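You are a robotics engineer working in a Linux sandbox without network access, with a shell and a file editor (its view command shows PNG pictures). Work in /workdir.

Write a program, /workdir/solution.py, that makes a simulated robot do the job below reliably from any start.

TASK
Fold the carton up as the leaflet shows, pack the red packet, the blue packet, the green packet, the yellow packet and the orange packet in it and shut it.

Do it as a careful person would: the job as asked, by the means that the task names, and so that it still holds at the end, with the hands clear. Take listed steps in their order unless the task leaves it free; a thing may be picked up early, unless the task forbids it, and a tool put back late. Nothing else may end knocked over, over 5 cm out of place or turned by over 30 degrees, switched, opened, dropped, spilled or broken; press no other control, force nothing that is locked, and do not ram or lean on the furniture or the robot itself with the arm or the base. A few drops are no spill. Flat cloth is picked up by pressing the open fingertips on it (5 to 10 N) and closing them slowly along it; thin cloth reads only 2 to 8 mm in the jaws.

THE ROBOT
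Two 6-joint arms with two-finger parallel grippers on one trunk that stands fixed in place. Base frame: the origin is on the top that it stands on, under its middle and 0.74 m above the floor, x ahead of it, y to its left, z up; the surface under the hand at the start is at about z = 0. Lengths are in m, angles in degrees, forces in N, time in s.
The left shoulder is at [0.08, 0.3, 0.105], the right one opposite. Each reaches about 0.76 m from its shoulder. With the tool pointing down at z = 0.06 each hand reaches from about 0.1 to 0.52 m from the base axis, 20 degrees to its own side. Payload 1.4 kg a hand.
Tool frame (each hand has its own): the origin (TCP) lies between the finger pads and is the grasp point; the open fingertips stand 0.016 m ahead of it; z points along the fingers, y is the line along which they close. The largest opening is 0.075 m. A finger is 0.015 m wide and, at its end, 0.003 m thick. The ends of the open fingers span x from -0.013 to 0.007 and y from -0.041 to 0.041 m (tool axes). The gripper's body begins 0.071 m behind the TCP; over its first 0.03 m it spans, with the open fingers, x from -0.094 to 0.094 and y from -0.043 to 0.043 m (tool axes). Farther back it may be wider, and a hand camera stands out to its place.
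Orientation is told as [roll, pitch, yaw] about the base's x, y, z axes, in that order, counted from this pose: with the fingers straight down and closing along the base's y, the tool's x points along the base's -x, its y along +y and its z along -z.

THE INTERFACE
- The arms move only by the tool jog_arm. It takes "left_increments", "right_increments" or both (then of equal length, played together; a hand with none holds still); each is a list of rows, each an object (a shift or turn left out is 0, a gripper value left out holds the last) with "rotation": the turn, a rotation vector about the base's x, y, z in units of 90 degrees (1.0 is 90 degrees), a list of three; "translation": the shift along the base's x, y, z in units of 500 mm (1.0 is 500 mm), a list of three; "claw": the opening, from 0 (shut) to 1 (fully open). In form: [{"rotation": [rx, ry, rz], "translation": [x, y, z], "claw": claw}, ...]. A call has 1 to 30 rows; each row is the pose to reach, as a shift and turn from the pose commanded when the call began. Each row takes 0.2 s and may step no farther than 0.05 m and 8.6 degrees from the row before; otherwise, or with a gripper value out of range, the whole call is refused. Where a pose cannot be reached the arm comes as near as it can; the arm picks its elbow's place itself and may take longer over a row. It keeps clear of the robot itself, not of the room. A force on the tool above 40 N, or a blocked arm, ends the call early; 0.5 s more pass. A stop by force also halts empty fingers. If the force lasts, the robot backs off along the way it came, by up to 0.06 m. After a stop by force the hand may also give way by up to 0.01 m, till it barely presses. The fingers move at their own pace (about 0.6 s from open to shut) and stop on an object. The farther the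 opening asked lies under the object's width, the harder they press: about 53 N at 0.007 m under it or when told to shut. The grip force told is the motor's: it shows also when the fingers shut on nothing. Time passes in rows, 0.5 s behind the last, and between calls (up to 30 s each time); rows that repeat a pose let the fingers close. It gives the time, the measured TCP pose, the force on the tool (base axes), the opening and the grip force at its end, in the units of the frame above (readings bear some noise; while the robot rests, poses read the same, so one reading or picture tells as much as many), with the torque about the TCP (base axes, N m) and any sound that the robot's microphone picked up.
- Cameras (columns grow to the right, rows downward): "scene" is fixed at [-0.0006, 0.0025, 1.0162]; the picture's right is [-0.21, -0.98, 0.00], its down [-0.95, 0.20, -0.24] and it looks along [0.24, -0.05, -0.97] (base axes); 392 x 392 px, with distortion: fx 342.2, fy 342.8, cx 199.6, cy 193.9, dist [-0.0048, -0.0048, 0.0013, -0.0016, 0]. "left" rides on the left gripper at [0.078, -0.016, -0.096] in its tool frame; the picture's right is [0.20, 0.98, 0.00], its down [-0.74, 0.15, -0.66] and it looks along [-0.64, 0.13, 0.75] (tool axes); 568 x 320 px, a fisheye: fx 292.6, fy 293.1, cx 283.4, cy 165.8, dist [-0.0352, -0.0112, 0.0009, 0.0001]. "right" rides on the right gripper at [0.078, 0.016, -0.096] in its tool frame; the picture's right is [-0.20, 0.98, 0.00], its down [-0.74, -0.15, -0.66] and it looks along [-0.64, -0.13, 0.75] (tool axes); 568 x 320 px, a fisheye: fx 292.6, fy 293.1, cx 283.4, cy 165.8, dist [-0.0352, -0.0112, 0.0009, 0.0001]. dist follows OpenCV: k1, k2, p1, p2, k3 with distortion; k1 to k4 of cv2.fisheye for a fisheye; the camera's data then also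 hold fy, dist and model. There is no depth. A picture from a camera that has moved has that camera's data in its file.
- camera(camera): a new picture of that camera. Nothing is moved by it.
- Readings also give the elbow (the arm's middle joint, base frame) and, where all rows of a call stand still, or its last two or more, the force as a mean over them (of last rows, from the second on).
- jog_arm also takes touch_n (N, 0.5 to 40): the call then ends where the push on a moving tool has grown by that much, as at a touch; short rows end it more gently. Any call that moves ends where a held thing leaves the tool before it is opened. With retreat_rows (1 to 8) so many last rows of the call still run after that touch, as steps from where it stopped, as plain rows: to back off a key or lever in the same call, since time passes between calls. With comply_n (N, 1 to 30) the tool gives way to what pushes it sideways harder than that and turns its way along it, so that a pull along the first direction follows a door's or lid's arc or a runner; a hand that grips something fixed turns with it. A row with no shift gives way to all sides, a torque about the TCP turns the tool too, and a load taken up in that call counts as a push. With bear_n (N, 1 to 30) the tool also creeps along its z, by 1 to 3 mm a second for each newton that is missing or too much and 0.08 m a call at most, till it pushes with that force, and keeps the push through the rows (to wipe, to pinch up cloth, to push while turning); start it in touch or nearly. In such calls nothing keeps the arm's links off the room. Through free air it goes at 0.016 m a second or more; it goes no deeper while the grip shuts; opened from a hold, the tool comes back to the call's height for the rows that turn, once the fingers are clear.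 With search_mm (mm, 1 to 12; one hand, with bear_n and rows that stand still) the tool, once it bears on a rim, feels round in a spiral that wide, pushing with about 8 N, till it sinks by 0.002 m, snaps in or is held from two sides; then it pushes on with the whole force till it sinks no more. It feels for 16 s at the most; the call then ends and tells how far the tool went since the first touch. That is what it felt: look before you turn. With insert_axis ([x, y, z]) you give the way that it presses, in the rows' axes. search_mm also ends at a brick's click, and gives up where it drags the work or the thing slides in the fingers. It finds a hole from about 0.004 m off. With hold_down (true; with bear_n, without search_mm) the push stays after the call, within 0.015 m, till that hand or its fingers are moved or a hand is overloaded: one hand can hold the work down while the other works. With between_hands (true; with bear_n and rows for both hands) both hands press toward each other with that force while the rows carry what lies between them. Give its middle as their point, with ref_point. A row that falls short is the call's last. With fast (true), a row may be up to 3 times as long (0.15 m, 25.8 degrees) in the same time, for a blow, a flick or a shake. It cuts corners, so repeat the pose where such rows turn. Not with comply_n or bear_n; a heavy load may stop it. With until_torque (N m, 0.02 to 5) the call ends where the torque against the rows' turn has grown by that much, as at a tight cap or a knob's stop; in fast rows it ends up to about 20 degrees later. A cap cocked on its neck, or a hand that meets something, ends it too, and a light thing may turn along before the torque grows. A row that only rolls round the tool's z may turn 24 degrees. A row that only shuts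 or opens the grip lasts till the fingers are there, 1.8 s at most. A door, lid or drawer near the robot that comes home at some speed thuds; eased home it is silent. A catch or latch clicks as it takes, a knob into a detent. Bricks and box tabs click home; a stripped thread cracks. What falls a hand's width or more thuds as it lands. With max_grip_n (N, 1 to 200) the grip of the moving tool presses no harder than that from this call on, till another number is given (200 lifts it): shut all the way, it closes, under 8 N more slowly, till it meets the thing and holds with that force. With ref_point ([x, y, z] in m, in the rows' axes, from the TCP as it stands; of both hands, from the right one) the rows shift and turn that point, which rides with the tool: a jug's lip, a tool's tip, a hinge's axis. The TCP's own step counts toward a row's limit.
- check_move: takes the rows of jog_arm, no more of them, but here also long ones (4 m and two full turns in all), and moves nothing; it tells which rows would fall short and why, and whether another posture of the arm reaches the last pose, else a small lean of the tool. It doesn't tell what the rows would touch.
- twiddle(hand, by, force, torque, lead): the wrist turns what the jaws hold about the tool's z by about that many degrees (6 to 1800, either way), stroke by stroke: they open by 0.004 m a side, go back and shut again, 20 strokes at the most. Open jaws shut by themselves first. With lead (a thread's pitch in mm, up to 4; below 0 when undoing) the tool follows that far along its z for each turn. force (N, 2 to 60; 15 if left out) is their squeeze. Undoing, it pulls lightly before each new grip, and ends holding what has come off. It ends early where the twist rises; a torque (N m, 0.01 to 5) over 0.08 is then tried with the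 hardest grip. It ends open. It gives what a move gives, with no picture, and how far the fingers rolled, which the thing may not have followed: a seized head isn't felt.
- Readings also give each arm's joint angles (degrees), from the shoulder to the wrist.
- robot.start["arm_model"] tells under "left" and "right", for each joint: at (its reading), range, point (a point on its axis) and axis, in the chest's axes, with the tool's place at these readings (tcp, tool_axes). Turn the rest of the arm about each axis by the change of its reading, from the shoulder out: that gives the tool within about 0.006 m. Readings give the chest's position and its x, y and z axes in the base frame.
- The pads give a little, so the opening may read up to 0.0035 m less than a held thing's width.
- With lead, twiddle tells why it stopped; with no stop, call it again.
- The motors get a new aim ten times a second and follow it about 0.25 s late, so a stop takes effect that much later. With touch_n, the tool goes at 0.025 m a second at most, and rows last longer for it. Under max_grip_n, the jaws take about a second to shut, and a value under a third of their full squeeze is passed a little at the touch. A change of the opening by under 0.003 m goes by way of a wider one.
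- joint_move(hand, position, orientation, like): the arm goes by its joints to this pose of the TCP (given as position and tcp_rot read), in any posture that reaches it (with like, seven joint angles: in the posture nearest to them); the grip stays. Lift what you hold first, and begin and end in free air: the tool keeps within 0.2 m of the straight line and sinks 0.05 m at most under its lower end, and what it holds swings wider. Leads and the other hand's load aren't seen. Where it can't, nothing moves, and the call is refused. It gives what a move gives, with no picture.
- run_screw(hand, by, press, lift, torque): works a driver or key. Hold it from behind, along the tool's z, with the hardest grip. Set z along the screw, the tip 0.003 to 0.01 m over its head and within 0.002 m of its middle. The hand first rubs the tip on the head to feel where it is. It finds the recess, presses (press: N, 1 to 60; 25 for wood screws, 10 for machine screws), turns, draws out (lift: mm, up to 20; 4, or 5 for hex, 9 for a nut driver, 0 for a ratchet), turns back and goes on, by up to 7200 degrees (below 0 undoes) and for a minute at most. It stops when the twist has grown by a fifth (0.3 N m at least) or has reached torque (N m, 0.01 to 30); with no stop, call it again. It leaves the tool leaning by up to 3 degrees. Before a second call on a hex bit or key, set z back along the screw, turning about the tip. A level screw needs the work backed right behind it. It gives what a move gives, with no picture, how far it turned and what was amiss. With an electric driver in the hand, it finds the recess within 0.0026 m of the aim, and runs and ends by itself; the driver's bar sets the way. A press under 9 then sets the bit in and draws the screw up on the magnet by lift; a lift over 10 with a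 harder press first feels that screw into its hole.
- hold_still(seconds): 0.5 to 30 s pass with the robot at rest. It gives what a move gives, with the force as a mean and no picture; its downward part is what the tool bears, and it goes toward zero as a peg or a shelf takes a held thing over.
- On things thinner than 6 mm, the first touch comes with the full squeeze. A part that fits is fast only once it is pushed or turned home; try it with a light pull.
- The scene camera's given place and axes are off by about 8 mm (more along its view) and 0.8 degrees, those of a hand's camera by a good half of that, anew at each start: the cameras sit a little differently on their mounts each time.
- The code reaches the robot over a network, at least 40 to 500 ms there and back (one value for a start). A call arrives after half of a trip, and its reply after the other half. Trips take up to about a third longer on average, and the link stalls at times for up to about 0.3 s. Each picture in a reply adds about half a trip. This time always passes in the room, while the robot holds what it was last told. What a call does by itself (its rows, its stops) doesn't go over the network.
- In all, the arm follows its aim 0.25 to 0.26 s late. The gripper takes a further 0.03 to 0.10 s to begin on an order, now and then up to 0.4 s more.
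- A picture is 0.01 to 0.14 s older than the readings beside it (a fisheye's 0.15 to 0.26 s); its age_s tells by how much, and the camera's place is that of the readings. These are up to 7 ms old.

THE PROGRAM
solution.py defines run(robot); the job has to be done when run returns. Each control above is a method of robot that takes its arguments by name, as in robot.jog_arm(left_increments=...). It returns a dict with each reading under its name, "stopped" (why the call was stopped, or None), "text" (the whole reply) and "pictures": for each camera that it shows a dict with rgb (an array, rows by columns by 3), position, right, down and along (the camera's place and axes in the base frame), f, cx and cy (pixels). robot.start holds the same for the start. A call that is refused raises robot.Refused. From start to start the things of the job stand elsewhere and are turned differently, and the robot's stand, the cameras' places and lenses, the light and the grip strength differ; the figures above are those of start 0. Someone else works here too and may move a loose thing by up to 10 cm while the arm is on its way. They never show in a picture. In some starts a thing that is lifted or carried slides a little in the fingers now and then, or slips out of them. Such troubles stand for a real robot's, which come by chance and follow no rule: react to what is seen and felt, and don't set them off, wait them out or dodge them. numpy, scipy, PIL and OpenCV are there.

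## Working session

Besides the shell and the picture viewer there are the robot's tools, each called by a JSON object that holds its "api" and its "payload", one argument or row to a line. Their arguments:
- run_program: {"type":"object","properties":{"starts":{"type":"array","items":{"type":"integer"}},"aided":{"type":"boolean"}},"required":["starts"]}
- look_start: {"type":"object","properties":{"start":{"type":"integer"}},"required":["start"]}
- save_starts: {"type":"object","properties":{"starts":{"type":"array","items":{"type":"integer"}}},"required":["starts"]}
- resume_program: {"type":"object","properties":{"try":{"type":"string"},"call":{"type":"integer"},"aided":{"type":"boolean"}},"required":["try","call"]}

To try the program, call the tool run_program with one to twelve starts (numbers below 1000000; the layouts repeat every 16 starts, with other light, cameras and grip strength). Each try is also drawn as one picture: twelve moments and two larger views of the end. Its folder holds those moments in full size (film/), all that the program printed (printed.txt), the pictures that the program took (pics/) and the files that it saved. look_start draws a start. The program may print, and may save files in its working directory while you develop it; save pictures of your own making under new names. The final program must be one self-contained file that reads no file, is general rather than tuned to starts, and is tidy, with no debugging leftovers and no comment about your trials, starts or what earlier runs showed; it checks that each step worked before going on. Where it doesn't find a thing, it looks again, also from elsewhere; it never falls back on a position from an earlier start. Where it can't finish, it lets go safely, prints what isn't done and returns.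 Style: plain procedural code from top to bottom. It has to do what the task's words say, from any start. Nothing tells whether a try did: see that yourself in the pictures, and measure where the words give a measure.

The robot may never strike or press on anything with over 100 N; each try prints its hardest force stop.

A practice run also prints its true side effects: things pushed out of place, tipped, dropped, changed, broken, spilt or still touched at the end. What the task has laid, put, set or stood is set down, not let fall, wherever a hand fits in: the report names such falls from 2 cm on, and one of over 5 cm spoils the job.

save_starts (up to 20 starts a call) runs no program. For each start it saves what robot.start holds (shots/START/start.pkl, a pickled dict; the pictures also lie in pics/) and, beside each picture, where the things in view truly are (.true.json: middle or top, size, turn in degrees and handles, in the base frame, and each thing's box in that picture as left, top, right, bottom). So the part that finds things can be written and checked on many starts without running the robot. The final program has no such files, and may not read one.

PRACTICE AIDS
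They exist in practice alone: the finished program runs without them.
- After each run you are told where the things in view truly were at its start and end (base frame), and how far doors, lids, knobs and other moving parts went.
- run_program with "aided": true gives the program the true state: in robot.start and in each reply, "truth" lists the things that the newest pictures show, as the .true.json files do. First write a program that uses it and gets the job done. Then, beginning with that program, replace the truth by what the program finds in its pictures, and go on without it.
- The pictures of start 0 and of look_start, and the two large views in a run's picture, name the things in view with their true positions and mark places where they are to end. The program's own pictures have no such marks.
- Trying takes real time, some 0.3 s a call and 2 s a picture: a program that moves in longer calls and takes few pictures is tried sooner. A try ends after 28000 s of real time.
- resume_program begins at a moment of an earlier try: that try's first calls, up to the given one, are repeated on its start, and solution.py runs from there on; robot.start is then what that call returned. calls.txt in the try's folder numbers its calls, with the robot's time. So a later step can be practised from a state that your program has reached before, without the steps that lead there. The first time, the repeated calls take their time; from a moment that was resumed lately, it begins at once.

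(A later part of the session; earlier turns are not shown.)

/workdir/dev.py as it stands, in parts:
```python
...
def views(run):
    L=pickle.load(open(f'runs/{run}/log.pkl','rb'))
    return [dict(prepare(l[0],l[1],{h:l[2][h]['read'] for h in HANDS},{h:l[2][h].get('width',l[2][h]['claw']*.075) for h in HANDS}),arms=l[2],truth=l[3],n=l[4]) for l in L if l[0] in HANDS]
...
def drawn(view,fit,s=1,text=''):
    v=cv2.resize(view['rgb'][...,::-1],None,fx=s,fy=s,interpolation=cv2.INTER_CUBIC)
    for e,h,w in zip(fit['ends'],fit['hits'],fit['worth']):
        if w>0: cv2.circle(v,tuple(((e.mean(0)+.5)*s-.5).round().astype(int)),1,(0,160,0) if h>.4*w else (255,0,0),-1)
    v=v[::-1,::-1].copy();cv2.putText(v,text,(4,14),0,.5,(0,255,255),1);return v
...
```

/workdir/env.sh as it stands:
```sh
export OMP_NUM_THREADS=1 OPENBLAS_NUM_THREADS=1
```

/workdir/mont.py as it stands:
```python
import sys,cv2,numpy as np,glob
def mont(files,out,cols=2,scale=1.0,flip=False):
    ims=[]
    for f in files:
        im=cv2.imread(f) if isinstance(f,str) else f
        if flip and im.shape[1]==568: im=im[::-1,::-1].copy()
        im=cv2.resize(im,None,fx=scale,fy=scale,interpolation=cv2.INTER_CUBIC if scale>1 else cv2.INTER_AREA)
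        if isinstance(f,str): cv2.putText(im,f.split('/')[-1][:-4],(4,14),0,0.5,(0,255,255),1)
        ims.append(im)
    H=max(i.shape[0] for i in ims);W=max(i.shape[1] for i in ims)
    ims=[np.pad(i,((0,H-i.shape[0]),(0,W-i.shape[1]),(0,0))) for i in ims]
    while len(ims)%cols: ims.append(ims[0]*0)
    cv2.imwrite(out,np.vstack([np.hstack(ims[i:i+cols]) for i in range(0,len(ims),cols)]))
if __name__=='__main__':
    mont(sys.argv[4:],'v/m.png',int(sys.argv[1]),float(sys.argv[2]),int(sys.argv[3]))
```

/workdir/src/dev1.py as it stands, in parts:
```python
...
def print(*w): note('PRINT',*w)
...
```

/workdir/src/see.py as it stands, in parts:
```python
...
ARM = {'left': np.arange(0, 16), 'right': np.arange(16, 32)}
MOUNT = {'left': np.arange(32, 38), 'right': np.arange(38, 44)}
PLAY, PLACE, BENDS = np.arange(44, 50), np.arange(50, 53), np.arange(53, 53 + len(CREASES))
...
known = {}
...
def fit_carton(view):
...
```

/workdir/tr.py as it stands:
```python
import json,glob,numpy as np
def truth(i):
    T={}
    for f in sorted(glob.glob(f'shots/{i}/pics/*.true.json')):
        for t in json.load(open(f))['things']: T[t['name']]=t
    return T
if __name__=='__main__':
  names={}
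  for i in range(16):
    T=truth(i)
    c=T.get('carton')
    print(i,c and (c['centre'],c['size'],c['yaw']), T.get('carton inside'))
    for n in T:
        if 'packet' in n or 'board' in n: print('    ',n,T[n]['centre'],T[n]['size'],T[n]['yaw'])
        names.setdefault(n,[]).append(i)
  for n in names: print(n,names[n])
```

```bash
cd /workdir && cat local.py; wc sim.py; sed -n 1,400p sim.py
```

```text
"""python3 local.py 'code of main' 'dict(robot options)' 'regex of labels to draw' 'views'"""
import sys,re,os,time,sim,io,numpy as np
from mont import mont
def trial(code,opts,pat='^$',views=((200,35),),out=sys.stdout,patch=''):
    G={'__name__':'prog','OUT':out};os.chdir('/workdir')
    for f in 'kin cam see mot look fold front lid pack dev1'.split(): exec(compile(open(f'src/{f}.py').read().replace("open('notes.txt','w')","OUT").replace("finally: pickle.dump(LOG","finally: 0#"),f,'exec'),G)
    R=sim.Robot(**opts);say=G['say'];G['ARM_MEAN'][:]=[0]*16;rng=R.rng;G['R']=R;nz=opts.get('noise',0)/.3
    def say2(label='',*a):
        say(label,*a)
        t=['%s %d'%x for x in R.touched.items() if not re.search(os.environ.get('MUTE','^$'),x[0])];R.touched={}
        if os.environ.get('CARD'):
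            f=np.zeros(6);D={}
            for i,(a,b) in enumerate(R.d.contact.geom):
                sim.mujoco.mj_contactForce(R.m,R.d,i,f);k=R.m.geom(a).name+'-'+R.m.geom(b).name
                if not re.search('_|table|board',k): D[k]=D.get(k,0)+f[0]
            t+=['%s %.1f'%x for x in D.items() if x[1]>.2]
        if t: G['note']('     ',*t)
        if re.search(pat,label): R.shot(label,views)
    def look(hand='left',doubts=()):
        B=R.box();G['known']['mean'][G['PLACE']]=np.r_[B[:2,3]*1000,np.degrees(np.arctan2(B[1,0],B[0,0]))]+rng.normal(0,nz,3)*(.7,.7,.4);A=R.angles()
        for n,k in G['MINE'].items(): G['expect'](n,A[k]+rng.normal(0,nz))
        return True
    G.update(say=say2,snap=lambda *c:0,look=look);exec(patch,G);exec('def main():\n look();'+code,G)
    try: G['run'](R)
    finally:
        if R.film: mont(R.film,'v/m.png',min(len(R.film),4 if len(R.film)>6 else 3))
    return R
if __name__=='__main__':
    t=time.time();R=trial(sys.argv[1],eval(sys.argv[2]),*sys.argv[3:4],*map(eval,sys.argv[4:5]));print('%.0f s in %.0f s'%(R.d.time,time.time()-t))
  177   904 16055 sim.py
"""Local stand-in for the robot (development only)."""
import mujoco, numpy as np, cv2, pickle, copy
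exec(open('/workdir/src/kin.py').read())
from tr import truth as layout
S=lambda *v:' '.join('%.6g'%x for x in np.ravel(v))
def quat(R): return S(Rotation.from_matrix(R).as_quat()[[3,0,1,2]])
HINGES=['LS','RS','LF','RF','LB','RB','F','T','I','B','L','P','LW','RW']
LONG=dict(zip(HINGES,['left side','right side','left front ear','right front ear','left back ear','right back ear','front wall','wall top','inner wall','back wall','lid','lid flap','left lid wing','right lid wing']))
LEN=dict(LS=126,RS=126,LF=41,RF=41,LB=41,RB=41,F=193,T=190,I=186,B=193,L=184,P=175,LW=112,RW=112)
def panels():
    P={'base':(None,(0,0),None,[(-66.5,-96.5),(66.5,-96.5),(66.5,96.5),(-66.5,96.5)])}
    R=lambda a,b,w,v=None:[(a,-w),(a,w),(b,v or w),(b,-(v or w))]
    for n,s in (('L',1),('R',-1)):
        m=lambda pts:[(x,s*y) for x,y in pts]
        P[n+'S']=('base',(0,s*96.5),(s,0,0),m([(-63.2,96.5),(63.2,96.5),(63.2,141.6),(-63.2,141.6)]))
        P[n+'F']=(n+'S',(-63.2,s*120),(0,1,0),m([(-63.2,99.9),(-121.7,99.9),(-121.7,129.6),(-101.3,139.7),(-63.2,139.7)]))
        P[n+'B']=(n+'S',(63.2,s*120),(0,-1,0),m([(63.2,99.9),(116.3,99.9),(116.3,129.6),(96.7,139.7),(63.2,139.7)]))
    P['F']=('base',(-66.5,0),(0,1,0),R(-66.5,-111.5,96.5));P['T']=('F',(-111.5,0),(0,1,0),R(-111.5,-118.3,93.1));P['I']=('T',(-118.3,0),(0,1,0),R(-118.3,-161.4,93.1,90.5))
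    P['B']=('base',(66.6,0),(0,-1,0),R(66.6,111.6,96.5));P['L']=('B',(111.6,0),(0,-1,0),R(111.6,234.6,91.9));P['P']=('L',(234.6,0),(0,-1,0),R(234.6,272.6,87.8,75.4))
    for n,s in (('L',1),('R',-1)): P[n+'W']=('L',(173,s*91.9),(s,0,0),[(x,s*y) for x,y in [(117,91.9),(120.4,101),(131.1,113),(146.9,123),(159.6,129.1),(214.7,129.1),(228.9,91.9)]])
    return P
PAN=panels()
def build(lay,box=None,mu=1.0,mut=.7,dt=.002):
    A=[]
    def mesh(pts):
        A.append('<mesh name="m%d" vertex="%s"/>'%(len(A),S(np.array(pts)/1000)));return 'type="mesh" mesh="m%d"'%(len(A)-1)
    def arm(h):
        s=SIDE[h];ct='contype="%d" conaffinity="%d"'%((2,13) if s>0 else (4,11));n=h[0]
        cnt=[0]
        def g(name,t,c='.25 .25 .28 1',e=''):
            cnt[0]+=1;return '<geom name="%s_%s%d" %s %s rgba="%s" %s/>'%(n,name,cnt[0],t,ct if name!='base' else 'contype="0" conaffinity="0"',c,e)
        cyl=lambda name,a,b,r,t='cylinder',c='.25 .25 .28 1':g(name,'type="%s" fromto="%s" size="%g"'%(t,S(np.r_[a,b]/1000),r/1000),c)
        bx=lambda name,a,b,c='.25 .25 .28 1',e='':g(name,'type="box" pos="%s" size="%s"'%(S((np.array(a)+b)/2000),S(abs(np.array(b)-a)/2000)),c,e)
        fl=[.63,1.9,1.5,.195,.175,.15]
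        J=lambda i,ax:'<joint name="%s%d" axis="%s" frictionloss="%g" armature="%g" solreffriction=".004 1" solimpfriction=".995 .999 .001"/>'%(n,i,ax,fl[i],.032 if i<3 else .004)
        I=lambda m,p:'<inertial pos="%s" mass="%g" diaginertia="%s"/>'%(S(p),m,S([m*.001]*3))
        fing=''
        for k in (1,-1):
            sec=[(16,-4,2.7,2.7),(-10,-24.6,7.4,4),(-33,-50,17,8),(-45,-72,22,18)]
            ring=lambda z,x,t,u:[(8,0,z),(8,k*t,z),(x,0,z),(x,k*u,z)]
            fing+='<body name="%sf%d" gravcomp="1">%s<joint name="%sg%d" type="slide" axis="0 %d 0" range="-.002 .0375" armature="2" damping="100"/>'%(n,k,I(.07,(-.02,k*.01,-.04)),n,k,k)
            for i in range(3): fing+=g('tip' if i==0 else 'fin',mesh(ring(*sec[i])+ring(*sec[i+1])),'.3 .35 .5 1' if s>0 else '.3 .5 .35 1','friction="%g" priority="1"'%mu)
            fing+=bx('root',(-94,0,-56),(8,k*22,-45))+bx('root',(-45,0,-72),(8,k*22,-56))+'</body>'
        return f'''<body pos=".06 {s*.3} 0">{g('base',mesh([(x*37,y*w,z) for x in (-1,1) for y in (-1,1) for w,z in ((100,0),(100,20),(37,68))]))}{cyl('base',(0,0,0),(0,0,68),37)}</body>
        <body pos=".06 {s*.3} .105" gravcomp="1">{J(0,'0 0 1')}{I(.3,(0,0,0))}{cyl('sh',(20,-42,0),(20,42,0),33)}
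        <body pos=".02 0 0" gravcomp="1">{J(1,'0 1 0')}{I(1.3,(0,0,.13))}{cyl('up',(0,0,20),(0,0,250),29,'capsule','.8 .8 .85 1')}{cyl('elb',(0,-42,264),(0,42,264),33)}
        <body pos="0 0 .264" gravcomp="1">{J(2,'0 1 0')}{I(.9,(.12,0,.055))}{cyl('fore',(40,0,60),(230,0,60),28,'capsule','.8 .8 .85 1')}{cyl('j4',(245,-35,60),(245,35,60),30)}
        <body pos=".245 0 .06" gravcomp="1">{J(3,'0 1 0')}{I(.46,(.06,0,.05))}{cyl('j5',(74,0,36),(74,0,93),29)}{bx('brk',(20,-20,20),(55,20,90))}
        <body pos=".074 0 0" gravcomp="1">{J(4,'0 0 1')}{I(.35,(0,0,0))}{cyl('j6',(-29,0,0),(40,0,0),29)}
        <body gravcomp="1">{J(5,'1 0 0')}{I(.4,(.06,0,0))}<body name="{h}" pos="{S(FLANGE@WRIST_TO_TCP)}" quat="{quat(FLANGE)}" gravcomp="1">{I(.2,(-.04,0,-.09))}
        {cyl('mot',(-44,0,-126),(-44,0,-85),29)}{bx('plate',(-94,-43,-85),(8,43,-71))}{bx('cube',(-94,-10,-107),(-73,10,-85))}
        {cyl('stalk',(-20,-s*4,-108),(80,-s*17,-106),4)}{g('cam','type="sphere" size=".013" pos=".087 %g -.107"'%(-s*.018))}{fing}</body></body></body></body></body></body></body>'''
    def panel(name,o):
        par,piv,ax,pts=PAN[name];p=np.r_[piv,1.5]
        x='<joint name="%s" axis="%s" armature="2e-5" damping=".002" range="-100 161"/>'%(name,S(ax)) if par else '<freejoint name="box"/>'
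        col={'S':'.85 .65 .35 1','F':'.9 .75 .4 1','B':'.8 .55 .3 1','W':'.9 .6 .45 1','I':'.75 .7 .35 1','P':'.9 .6 .45 1'}.get(name[-1],'.8 .62 .4 1')
        x+='<geom name="%s" %s density="200" contype="8" conaffinity="15" friction="%g" rgba="%s"/>'%(name,mesh([(a-p[0],b-p[1],z) for a,b in pts for z in (-1.5,1.5)]),mut,col)
        x+=''.join(panel(k,p) for k in PAN if PAN[k][0]==name)
        return '<body name="%s" pos="%s">%s</body>'%(name,S((p-o)/1000),x)
    T=layout(lay);W=''
    for k,t in T.items():
        if 'size' not in t or 'centre' not in t: continue
        a='pos="%s" euler="0 0 %g"'%(S(t['centre'][:2]+[np.mean(t['foot_top_z'])]),t['yaw']);sz='type="box" size="%s"'%S(np.array(t['size'])/2)
        if 'board' in k: W+='<geom name="%s" %s %s rgba=".6 .45 .25 1"/>'%(k,a,sz)
        if 'leaflet' in k: W+='<geom name="leaflet" %s %s rgba="1 1 1 1"/>'%(a,mesh([(x,y,z) for x in (-210,210) for y,z in ((-96,-132),(96,-132),(40,132))]))
        if 'packet' in k: W+='<body name="%s" %s><freejoint/><geom name="%s" %s mass=".03" rgba="%s 1"/></body>'%(k,a,k,sz,dict(r='1 0 0',b='0 0 1',g='0 .7 0',y='1 1 0',o='1 .5 0')[k[0]])
    xml=f'''<mujoco><option timestep="{dt}" integrator="implicitfast" cone="elliptic" impratio="30"/>
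    <default><geom solref=".004 1" solimp=".97 .995 .001" friction="{mut}" contype="1" conaffinity="15"/></default>
    <worldbody><geom name="table" type="plane" size="2 2 .1" friction=".75" rgba=".55 .5 .5 1"/><geom name="pole" group="1" type="cylinder" fromto="-.003 0 .08 -.15 0 .72" size=".015" contype="6" conaffinity="0"/><geom name="pole1" type="cylinder" fromto="0 0 .004 0 0 .04" size=".048" contype="6" conaffinity="0"/><geom name="pole2" type="cylinder" fromto="0 0 .04 0 0 .085" size=".033" contype="6" conaffinity="0"/>
    {arm('left')}{arm('right')}{panel('base',np.zeros(3))}{W}</worldbody><asset>{''.join(A)}</asset>
    <equality><joint joint1="lg1" joint2="lg-1" solref=".004 1"/><joint joint1="rg1" joint2="rg-1" solref=".004 1"/><joint name="lockF" joint1="F" polycoef="1.565 0 0 0 0" active="false"/><joint name="lockT" joint1="T" polycoef="1.4 0 0 0 0" active="false"/><joint name="lockI" joint1="I" polycoef="1.73 0 0 0 0" active="false"/></equality>
    <actuator>{''.join(''.join('<position joint="%s%d" kp="%d" kv="%g"/>'%(n,i,80 if i<3 else 10,5 if i<3 else .8) for i in range(6))+'<position joint="%sg1" kp="30000" forcerange="-106 106"/>'%n for n in 'lr')}</actuator></mujoco>'''
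    m=mujoco.MjModel.from_xml_string(xml);d=mujoco.MjData(m)
    if box is None: c=T['carton'];box=c['centre'][:2]+[c['yaw']+90]
    a=np.radians(box[2])/2;d.joint('box').qpos=[box[0],box[1],.0015,np.cos(a),0,0,np.sin(a)]
    return m,d
def render(m,d,az=200,el=35,at=(.22,0,.04),dist=.7,fov=35,size=(420,320),C=None,dirs=None):
    W,H=size
    if C is None:
        a,e=np.radians([az,el]);u=np.array([np.cos(a)*np.cos(e),np.sin(a)*np.cos(e),np.sin(e)]);r=np.cross(-u,[0,0,1]);r/=np.linalg.norm(r)
        C=frame(np.array([r,np.cross(-u,r),-u]).T,np.array(at)+u*dist)
    if dirs is None:
        f=H/2/np.tan(np.radians(fov/2));X,Y=np.meshgrid((np.arange(W)-W/2)/f,(np.arange(H)-H/2)/f);dirs=np.stack([X,Y,X*0+1],-1)
    H,W=dirs.shape[:2];D=dirs.reshape(-1,3)@C[:3,:3].T;D/=np.linalg.norm(D,axis=1)[:,None]
    gid=np.zeros(len(D),np.int32);z=np.zeros(len(D));N=np.zeros(len(D)*3)
    mujoco.mj_multiRay(m,d,C[:3,3].copy(),D.ravel(),np.array([1,0,0,0,0,0],np.uint8),1,-1,gid,z,N,len(D),10)
    N=N.reshape(-1,3);sh=.45+.35*abs((N*D).sum(1))+.3*np.clip(N@[-.3,.4,.85],0,1)
    im=(m.geom_rgba[gid,:3]*sh[:,None]);im[gid<0]=1;im=im.reshape(H,W,3);G=gid.reshape(H,W)
    im[1:][G[1:]!=G[:-1]]*=.55;im[:,1:][G[:,1:]!=G[:,:-1]]*=.55
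    return np.ascontiguousarray((np.clip(im,0,1)*255).astype(np.uint8)[...,::-1])
def set_arm(m,d,h,q,claw):
    for i in range(6): d.joint(h[0]+str(i)).qpos=q[i]
    for k in (1,-1): d.joint('%sg%d'%(h[0],k)).qpos=claw*.0375
def geoms(m,pre): return [i for i in range(m.ngeom) if m.geom(i).name.startswith(pre)]
def gap(m,d,A,B,far=.08):
    A,B=np.array(A),np.array(B);best=(far,'','')
    L=np.linalg.norm(d.geom_xpos[A][:,None]-d.geom_xpos[B],axis=2)-m.geom_rbound[A][:,None]-np.where(m.geom_rbound[B]>0,m.geom_rbound[B],9)
    for k in np.argsort(L,axis=None):
        if L.flat[k]>best[0]: break
        a,b=A[k//len(B)],B[k%len(B)];x=mujoco.mj_geomDistance(m,d,a,b,far,None)
        if x<best[0] and x!=0: best=(x,m.geom(a).name,m.geom(b).name)
    return best
def hand_geoms(m,h): return geoms(m,tuple(h[0]+'_'+k for k in ('j4','j5','brk','j6','mot','plate','cube','stalk','cam','tip','fin','root')))
def body_geoms(m,h): return geoms(m,('pole',)+tuple(h[0]+'_'+k for k in ('base','sh','up')))
class Refused(Exception): pass
def law(a,rest,top,dt,par):
    """Rest angles (degrees) after this step."""
    k=par['keep'];return rest+(np.clip(rest,np.minimum(a-14,k*(a-14)),np.maximum(a+14+.8*np.maximum(rest,0),k*(a+14)))-rest)*dt/.7
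class Robot:
    Refused=Refused;sound=''
    def __init__(s,lay=0,box=None,offset=None,fold={},seed=0,keep=.66,stiff=2.2,noise=0,**kw):
        s.m,s.d=m,d=build(lay,box,**kw);st=pickle.load(open(f'/workdir/shots/{lay}/start.pkl','rb'));s.rng=np.random.default_rng(seed)
        s.off={h:np.zeros(6) if offset is None else np.radians(offset[h]) for h in HANDS}
        for h in HANDS: s.off[h]=s.off[h]+np.radians(s.rng.normal(0,noise,6)*[.5,.3,.3,1,1,1])
        s.qa={h:[m.joint(h[0]+str(i)).qposadr[0] for i in range(6)] for h in HANDS};s.act={'left':slice(0,6),'right':slice(7,13)}
        s.da={h:[m.joint(h[0]+str(i)).dofadr[0] for i in range(6)] for h in HANDS};s.fr={h:s.rng.uniform(.8,1.2,6) if noise else 1 for h in HANDS}
        s.cmd={h:tool_read(st,h) for h in HANDS};s.claw={h:1. for h in HANDS};s.aim={h:joints_for(h,s.cmd[h]) for h in HANDS};s.grip={h:53. for h in HANDS}
        for h in HANDS: set_arm(m,d,h,s.aim[h]+s.off[h],1);d.ctrl[s.act[h]]=s.aim[h]+s.off[h];d.ctrl[s.act[h].stop]=.0375
        s.ha=[m.joint(n).qposadr[0] for n in HINGES];s.hj=[m.joint(n).id for n in HINGES]
        m.jnt_stiffness[s.hj]=[LEN[n]*stiff/1000 for n in HINGES]
        s.k0=m.jnt_stiffness[s.hj].copy();s.rest=np.array([fold.get(n,0.) for n in HINGES],float);s.top=s.rest.copy();s.par=dict(keep=keep);d.qpos[s.ha]=np.radians(s.rest)
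        s.hand_of=np.array([{'l_':0,'r_':1}.get(m.geom(i).name[:2],-1) for i in range(m.ngeom)]);s.peak=0;s.touched={};s.film=[];s.fail=[]
        s.k=mujoco.MjData(m);s.wait(.3);s.start=s.reply()
    def wait(s,t,way=None):
        m,d=s.m,s.d;n=round(t/.02);f6=np.zeros(6)
        for i in range(n):
            for h in HANDS:
                if way and h in way: s.aim[h]=way[h][0]+(way[h][1]-way[h][0])*(i+1)/n
                a=s.act[h];d.ctrl[a]+=(s.aim[h]+s.off[h]+[0,.0024,.0026,0,0,0]-d.ctrl[a])*.15
                m.dof_frictionloss[s.da[h]]=s.fr[h]*np.radians([.45,.55+.11*abs(5.4+8.1*np.sin(s.aim[h][1])),1.07,1.12,1.,.85])*[80,80,80,10,10,10]
                d.ctrl[a.stop]+=np.clip(s.claw[h]*.0375-(s.claw[h]<.01)*.003-d.ctrl[a.stop],-.00125,.00125);m.actuator_forcerange[a.stop,0]=-2*s.grip[h]
            a=np.degrees(d.qpos[s.ha]);s.top=np.maximum(s.top,a);s.rest=law(a,s.rest,s.top,.02,s.par);m.qpos_spring[s.ha]=np.radians(s.rest);m.jnt_stiffness[s.hj]=s.k0/(1+abs(s.rest)/17)
            if a[6]>87 and a[7]>78 and a[7]+a[8]>176 and not d.eq_active[2]: d.eq_active[2:5]=1;s.sound='heard: click, click'
            mujoco.mj_step(m,d,round(.02/m.opt.timestep))
            if i%2: continue
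            G=d.contact.geom;H=s.hand_of[G];F=np.zeros((2,3))
            for c in np.flatnonzero(H.max(1)>=0):
                mujoco.mj_contactForce(m,d,c,f6);f=f6[:3]@d.contact.frame[c].reshape(3,3)
                for j in (0,1):
                    if H[c,j]>=0: F[H[c,j]]+=f*(2*j-1)
                if f6[0]>.3:
                    j=int(H[c,1]>=0);k=m.geom(G[c,j]).name.rstrip('0123456789')+':'+m.geom(G[c,1-j]).name;s.touched[k]=max(s.touched.get(k,0),round(f6[0]))
            s.peak=max(s.peak,np.linalg.norm(F,axis=1).max())
    def angles(s): return dict(zip(HINGES,np.degrees(s.d.qpos[s.ha])))
    def box(s): b=s.d.body('base');R=b.xmat.reshape(3,3);return frame(R,b.xpos-R[:,2]*.0015)
    def reply(s,text=''):
        d=s.d;text+='\n'*bool(s.sound)+s.sound;s.sound='';r=dict(stopped=None,text=text,clock=d.time-.3)
        for h in HANDS:
            T,P,A=chain(h,d.qpos[s.qa[h]]-s.off[h]);J=np.hstack([np.cross(A,T[:3,3]-P),A]);w=-np.linalg.lstsq(J,d.actuator_force[s.act[h]],rcond=1e-3)[0]
            r.update({h+'_position':T[:3,3].tolist(),h+'_tcp_rot':Rotation.from_matrix(T[:3,:3]@DOWN).as_euler('xyz',degrees=True).tolist(),h+'_ft_force':w[:3].round(1).tolist(),h+'_torque':w[3:].round(2).tolist(),h+'_gripper_width':max(0,2*d.joint(h[0]+'g1').qpos[0])})
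        B=s.box();r['truth']=[dict(name='carton',centre=(B[:3,3]+B[:3,2]*.0015).round(3).tolist(),yaw=round(np.degrees(np.arctan2(B[1,0],B[0,0]))-90),tilt=round(np.degrees(np.arccos(min(1,B[2,2])))))]
        r['truth']+=[dict(name='carton '+LONG[n],now=round(a,1)) for n,a in s.angles().items()]
        return r
    def clear(s,Q):
        for h in HANDS: set_arm(s.m,s.k,h,Q[h],s.claw[h])
        mujoco.mj_kinematics(s.m,s.k)
        if not hasattr(s,'hg'): s.hg={h:hand_geoms(s.m,h) for h in HANDS};s.bg={h:body_geoms(s.m,h) for h in HANDS};s.ag={h:geoms(s.m,h[0]+'_') for h in HANDS}
        G=[gap(s.m,s.k,s.ag['left'],s.ag['right'],.03)]+[gap(s.m,s.k,s.hg[h],s.bg[h],.06) for h in HANDS]
        return min((g[0]+.005*('pole' in g[2]),)+g[1:] for g in G)
    def jog_arm(s,max_grip_n=None,**kw):
        rows={h:kw[h+'_increments'] for h in HANDS if h+'_increments' in kw};S0=dict(s.cmd);s.peak=0;worst=(1,);s.wait(.1)
        for h in rows:
            if max_grip_n: s.grip[h]=min(53,max_grip_n)
        for step in zip(*rows.values()):
            way={}
            for h,row in zip(rows,step):
                s.cmd[h]=frame(turn(np.array(row['rotation'])*np.pi/2)@S0[h][:3,:3],S0[h][:3,3]+np.array(row['translation'])*.5);s.claw[h]=row['claw']
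                way[h]=(s.aim[h],joints_for(h,s.cmd[h]))
            s.wait(.2,way);worst=min(worst,s.clear(s.aim),s.clear({h:s.d.qpos[s.qa[h]] for h in HANDS}))
        s.wait(.5)
        return s.reply('\n'.join(['PEAK %.0f N'%s.peak]*int(s.peak>33)+['NEAR %.0f %s %s'%(worst[0]*1000,*worst[1:])]*int(worst[0]<.025)) or 'clock')
    def joint_move(s,hand,position,orientation):
        s.cmd[hand]=frame(Rotation.from_euler('xyz',orientation,degrees=True).as_matrix()@DOWN,position);s.wait(.5,{hand:(s.aim[hand],joints_for(hand,s.cmd[hand]))});s.wait(.5);return s.reply('clock')
    def hold_still(s,seconds): s.wait(seconds);return s.reply('clock')
    def shot(s,label,views=((200,35),),**kw):
        for az,el in views:
            im=render(s.m,s.d,az,el,at=s.box()[:3,3]+(.01,0,.05),**kw);cv2.putText(im,label,(4,14),0,.5,(0,255,255),1);s.film.append(im)
```

```bash
cd /workdir && sed -n 1,70p runs/050_start7/notes.txt; ls runs/050_start7 runs/050_start7/film | head -40
```

```text
15 slide_blank box=186,-44,2,9,0 red=311,195,19,-168,0 blu=358,261,18,-168,0 gre=288,303,19,-168,0 yel=370,-449,18,-115,0 ora=281,-452,18,-115,0 | l 119,86,69 e2,3,-1 f0,0,-3 w0 | r 93,-72,70 e1,-2,0 f-1,1,-3 w0
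17 LOOK l 0.73 182,-41,8 err -4,3,-1 1s
19 slide_blank box=184,-30,2,2,0 | l 105,84,73 e-2,1,3 f0,0,-2 w0 | r 103,-74,71 e2,-1,1 f1,0,-2 w0
21 LOOK l 0.73 179,-26,2 err -5,4,0 1s
23 LOOK l 0.81 175,-28,2 err -9,2,0 1s
25 LOOK l 0.79 175,-30,2 err -9,0,0 1s
27 LOOK l 0.79 177,-28,2 err -7,2,0 1s
29 LOOK l 0.75 178,-30,1 err -6,0,-1 1s
31 LOOK r 0.79 174,-33,3 err -10,-3,1 1s
33 LOOK r 0.72 175,-30,2 err -9,0,0 1s
35 LOOK r 0.72 179,-34,1 err -5,-4,-1 1s
37 LOOK r 0.73 174,-30,2 err -10,0,0 1s
38 lift_side | l -10,101,12 e1,-5,3 f-2,12,3 w75 | r -28,-39,3 e-8,-5,-2 f0,2,16 w0
39 lift_side box=184,-31,2,2,0 | l 3,47,56 e13,-47,16 f0,3,-2 w75
40 rest
41 lift_side | l -13,119,80 e-2,-1,2 f0,0,-3 w75 | r -20,-35,65 e0,-1,0 f1,1,-3 w0
43 LOOK l 0.74 177,-28,1 err -7,3,-1 LS=3(+3) 1s
44 lift_side box=185,-32,2,2,0 | l -6,101,12 e0,-7,3 f-1,12,2 w75 | r -25,-35,3 e-7,-4,-2 f2,0,15 w0
45 lift_side | l 6,52,55 e12,-44,14 f-1,3,-1 w75
46 rest
47 lift_side | l -8,119,80 e-2,-3,3 f0,0,-2 w75 | r -15,-29,66 e3,2,1 f1,0,-2 w0
49 LOOK l 0.74 178,-29,1 err -7,3,-1 LS=3(+3) 1s
50 lift_side box=185,-32,2,1,0 | l -5,101,12 e1,-7,3 f-2,15,4 w75 | r -23,-37,2 e-6,-5,-3 f-1,0,17 w0
51 lift_side | l 5,50,55 e11,-45,14 f-1,3,-2 w75
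52 rest
53 lift_side | l -11,120,80 e-4,-2,3 f0,0,-2 w75 | r -15,-31,66 e2,1,1 f0,-1,-2 w0
55 LOOK l 0.74 178,-29,1 err -7,3,0 LS=3(+3) 0s
56 lift_side box=185,-33,2,1,0 | l -5,102,12 e1,-8,3 f-3,12,2 w75 | r -23,-34,2 e-6,-4,-3 f-2,1,15 w0
57 lift_side | l 6,51,55 e13,-46,15 f-1,4,-2 w75
58 rest
59 lift_side box=185,-32,2,1,0 | l -8,119,80 e-2,-3,2 f0,-1,-3 w75 | r -17,-28,66 e0,3,1 f0,1,-2 w0
61 LOOK l 0.75 178,-29,0 err -7,3,-1 LS=3(+3) 1s
62 lift_side box=185,-33,2,1,0 | l -3,101,12 e3,-8,3 f-1,14,2 w75 | r -24,-34,2 e-7,-4,-3 f0,0,16 w0
63 lift_side | l 8,53,55 e13,-44,15 f-1,4,-2 w75
64 rest
65 lift_side | l -10,122,79 e-4,-1,2 f0,0,-2 w75 | r -18,-30,67 e-1,1,2 f1,0,-2 w0
67 LOOK l 0.74 179,-30,0 err -6,3,-1 LS=3(+3) 1s
68 lift_side box=186,-33,2,1,0 | l -4,101,12 e2,-8,3 f-2,13,0 w75 | r -24,-36,1 e-6,-5,-4 f-1,-1,17 w0
69 lift_side | l 5,51,55 e11,-45,14 f-1,4,-2 w75
70 rest
71 lift_side | l -6,118,78 e0,-4,1 f1,0,-2 w75 | r -17,-32,66 e1,-1,1 f1,0,-1 w0
73 LOOK l 0.75 178,-30,0 err -8,3,-1 LS=3(+3) 1s
74 lift_side box=186,-34,2,0,0 | l -4,100,12 e3,-9,2 f-3,14,3 w75 | r -23,-36,2 e-5,-5,-3 f-2,-1,17 w0
75 lift_side box=186,-35,2,0,0 | l 5,53,54 e12,-45,14 f-1,3,-1 w75
76 rest
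77 lift_side box=186,-34,2,0,0 | l -10,120,82 e-3,-2,4 f0,-1,-2 w75 | r -18,-30,65 e0,0,0 f1,-1,-3 w0
79 LOOK l 0.75 179,-31,-1 err -7,3,-1 LS=3(+3) 0s
TROUBLE raising the left side wall did not work
runs/050_start7:
calls.txt
film
film.png
log.pkl
notes.txt
pics
printed.txt
solution.py
states.pkl

runs/050_start7/film:
00_0s.png
01_19s.png
02_32s.png
03_52s.png
04_64s.png
05_80s.png
06_106s.png
07_125s.png
08_143s.png
09_164s.png
10_189s.png
11_200s.png
```

```bash
cd /workdir && cat dev.py mont.py; cat t27.py
```

```text
import pickle,sys,os,glob,json
for f in ('kin','cam'): exec(open(f'/workdir/src/{f}.py').read())
from mont import mont
np.set_printoptions(precision=2,suppress=True,linewidth=170)
def rect(pic,C,s=2.5,z=0.003,xr=(-0.2,0.3),yr=(-0.17,0.17)):
    X,Y=np.meshgrid(np.arange(xr[0],xr[1],0.001/s),np.arange(yr[1],yr[0],-0.001/s))
    P=np.stack([X,Y,X*0+z],-1)
    return sample(np.ascontiguousarray(pic['rgb'][...,::-1]),project(pic,apply(inverse(C),P)))
import time,copy
from tr import truth
exec(open('/workdir/src/see.py').read())
forget();KNOWN0=copy.deepcopy(known)
def views(run):
    L=pickle.load(open(f'runs/{run}/log.pkl','rb'))
    return [dict(prepare(l[0],l[1],{h:l[2][h]['read'] for h in HANDS},{h:l[2][h].get('width',l[2][h]['claw']*.075) for h in HANDS}),arms=l[2],truth=l[3],n=l[4]) for l in L if l[0] in HANDS]
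OPENING=.075
def drawn(view,fit,s=1,text=''):
    v=cv2.resize(view['rgb'][...,::-1],None,fx=s,fy=s,interpolation=cv2.INTER_CUBIC)
    for e,h,w in zip(fit['ends'],fit['hits'],fit['worth']):
        if w>0: cv2.circle(v,tuple(((e.mean(0)+.5)*s-.5).round().astype(int)),1,(0,160,0) if h>.4*w else (255,0,0),-1)
    v=v[::-1,::-1].copy();cv2.putText(v,text,(4,14),0,.5,(0,255,255),1);return v
CEN={'carton':(0,0),'carton lid':(173.1,0),'carton lid flap':(252.7,0),'carton back wall':(89.1,0),'carton front wall':(-89,0),'carton wall top':(-114.9,0),'carton inner wall':(-140.9,0)}
for h in HANDS: CEN.update({f'carton {h} {n}':(x,y*SIDE[h]) for n,x,y in (('side',0,119),('back ear',88.5,119.7),('front ear',-92.3,119.7),('lid wing',175.7,108.7))})
def true_place(T):
    from scipy.optimize import least_squares
    K=[k for k in CEN if k in T];f=lambda x:np.concatenate([apply(placed(x[0],x[1],x[2]),(*CEN[k],0))[:2]-np.array(T[k]['centre'][:2])*1000 for k in K])
    c=T['carton'];r=least_squares(f,[c['centre'][0]*1000,c['centre'][1]*1000,c['yaw']+90]);return r.x
import sys,cv2,numpy as np,glob
def mont(files,out,cols=2,scale=1.0,flip=False):
    ims=[]
    for f in files:
        im=cv2.imread(f) if isinstance(f,str) else f
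        if flip and im.shape[1]==568: im=im[::-1,::-1].copy()
        im=cv2.resize(im,None,fx=scale,fy=scale,interpolation=cv2.INTER_CUBIC if scale>1 else cv2.INTER_AREA)
        if isinstance(f,str): cv2.putText(im,f.split('/')[-1][:-4],(4,14),0,0.5,(0,255,255),1)
        ims.append(im)
    H=max(i.shape[0] for i in ims);W=max(i.shape[1] for i in ims)
    ims=[np.pad(i,((0,H-i.shape[0]),(0,W-i.shape[1]),(0,0))) for i in ims]
    while len(ims)%cols: ims.append(ims[0]*0)
    cv2.imwrite(out,np.vstack([np.hstack(ims[i:i+cols]) for i in range(0,len(ims),cols)]))
if __name__=='__main__':
    mont(sys.argv[4:],'v/m.png',int(sys.argv[1]),float(sys.argv[2]),int(sys.argv[3]))
from t25 import *
from scipy.optimize import minimize
from scipy.linalg import block_diag
G=[[o for o in O if o['s']==s and o['h']==h] for s in range(1,11) for h in HANDS]
def study(names,gl):
    A=[np.vstack([np.hstack([o['F'][k] for k in names]) for o in g]) for g in G];B=[np.vstack([np.hstack([o['F'][k][:,i] for k,i in gl.items()]) for o in g]) for g in G]
    Y=[np.concatenate([o['y'] for o in g]) for g in G];C=[block_diag(*[o['C'] for o in g]) for g in G];J=[block_diag(*[o['J'] for o in g]) for g in G]
    A,B,Y,C,J=map(np.array,(A,B,Y,C,J));n=A.shape[2];T=lambda X:X.transpose(0,2,1)
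    p0=np.log(np.r_[np.concatenate([np.ones(O[0]['F'][k].shape[1])*{**cand,'off':1,'mt':.4}[k] for k in names]),[.1]*6,.4]);gp=np.concatenate([np.ones(len(i))*{**cand,'off':1,'mt':2}[k] for k,i in gl.items()])
    def f(p,full=False):
        s=np.exp(p);K=(A*s[:n]**2)@T(A)+(J*np.tile(s[n:n+6],7)**2)@T(J)+C*s[-1]**2;Ki=np.linalg.inv(K)
        H=(T(B)@Ki@B).sum(0)+np.diag(gp**-2);b=np.linalg.solve(H,(T(B)@Ki@Y[...,None]).sum(0)[:,0]);r=Y-B@b;a=(Ki@r[...,None])[...,0]
        if full: return s,b,np.array([[np.linalg.solve(k[6*i:6*i+6,6*i:6*i+6],x[6*i:6*i+6]) for i in range(7)] for k,x in zip(Ki,a)])
        return .5*((r*a).sum()+np.linalg.slogdet(K)[1].sum()+((b/gp)**2).sum()+np.linalg.slogdet(H*gp**2)[1]+((p-p0)**2).sum())
    r=minimize(f,p0,method='L-BFGS-B',options=dict(maxiter=25));s,b,L=f(r.x,True);print('ev %.0f'%r.fun,'LOO',L.std((0,1)),'play',s[n:]);i=0
    for k in names: m=O[0]['F'][k].shape[1];print('  ',k,s[i:i+m],end='');i+=m
    print('\n   glob',list(gl),b)
al=list(range(6))
study(['off','mt','mr','base','gain'],dict(off=[1,2,3],base=[0,2],gain=al))
study(['off','mt','mr','base','gain','twist'],dict(off=[1,2,3],base=[0,2],gain=al,tilt=[1]))
study(['off','mt','mr','base','gain','twist'],dict(off=[1,2,3],gain=al,flex=al[:5],gsign=[0,1,2]))
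```

```bash
cd /workdir && . ./env.sh && cat > t30.py <<'E'
from dev import *
run=sys.argv[1];ns=list(map(int,sys.argv[2:]))
L=pickle.load(open(f'runs/{run}/log.pkl','rb'));ST=pickle.load(open(f'runs/{run}/states.pkl','rb'));V=views(run);ims=[]
for v in V:
    if v['n'] in ns:
        known.update(pickle.loads(ST[min(v['n'],max(ST))])[0]);known['spread']=known['spread']*1
        fit=fit_carton(v);ims.append(drawn(v,fit,1.5,str(v['n'])+v['hand']))
        print(v['n'],fit['mean'][PLACE],fit['mean'][ARM[v['hand']]],fit['mean'][MOUNT[v['hand']]])
mont(ims,'v/m.png',2)
E
python3 t30.py 050_start7 23 25 27 29 33 37
```

```text
23 [175.35 -28.08   1.42] [-0.2   0.11 -0.3   0.89 -0.97  3.57 -1.17 -0.61 -0.16 -0.58 -0.69 -0.81  0.41 -0.25 -1.81 -6.34] [ 2.   -1.39  2.34 -0.36 -0.29  0.27]
25 [175.41 -30.19   1.49] [-0.28  0.16 -0.35  0.85 -1.03  3.31 -1.15 -0.57 -0.26 -0.55 -0.57 -0.77  0.19  0.13 -1.33 -5.59] [ 1.87 -1.61  2.32 -0.42 -0.23  0.22]
27 [177.31 -27.87   1.73] [-0.29  0.17 -0.4   0.78 -0.99  3.2  -1.14 -0.54 -0.31 -0.49 -0.67 -0.76 -0.01  0.21 -1.25 -6.03] [ 1.87 -1.41  2.23 -0.37 -0.21  0.27]
29 [177.58 -29.59   0.92] [-0.33  0.18 -0.39  0.84 -0.9   3.07 -1.12 -0.57 -0.3  -0.51 -0.6  -0.74 -0.07  0.16 -1.05 -5.93] [ 2.01 -1.32  2.32 -0.33 -0.29  0.3 ]
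33 [174.94 -30.22   2.1 ] [ 0.27  0.34 -0.27  3.2  -1.14  0.31 -1.23 -0.5  -0.13 -0.84 -0.71 -0.72  7.04  1.3  -1.32 -6.69] [-1.99 -0.91  3.23  0.21 -0.09  0.53]
37 [173.93 -29.55   2.39] [ 0.46  0.32 -0.27  3.02 -1.2   0.96 -1.17 -0.45 -0.19 -0.62 -0.82 -0.63  6.85  0.46 -1.95 -7.05] [-1.95 -1.27  3.16  0.1  -0.08  0.42]
```

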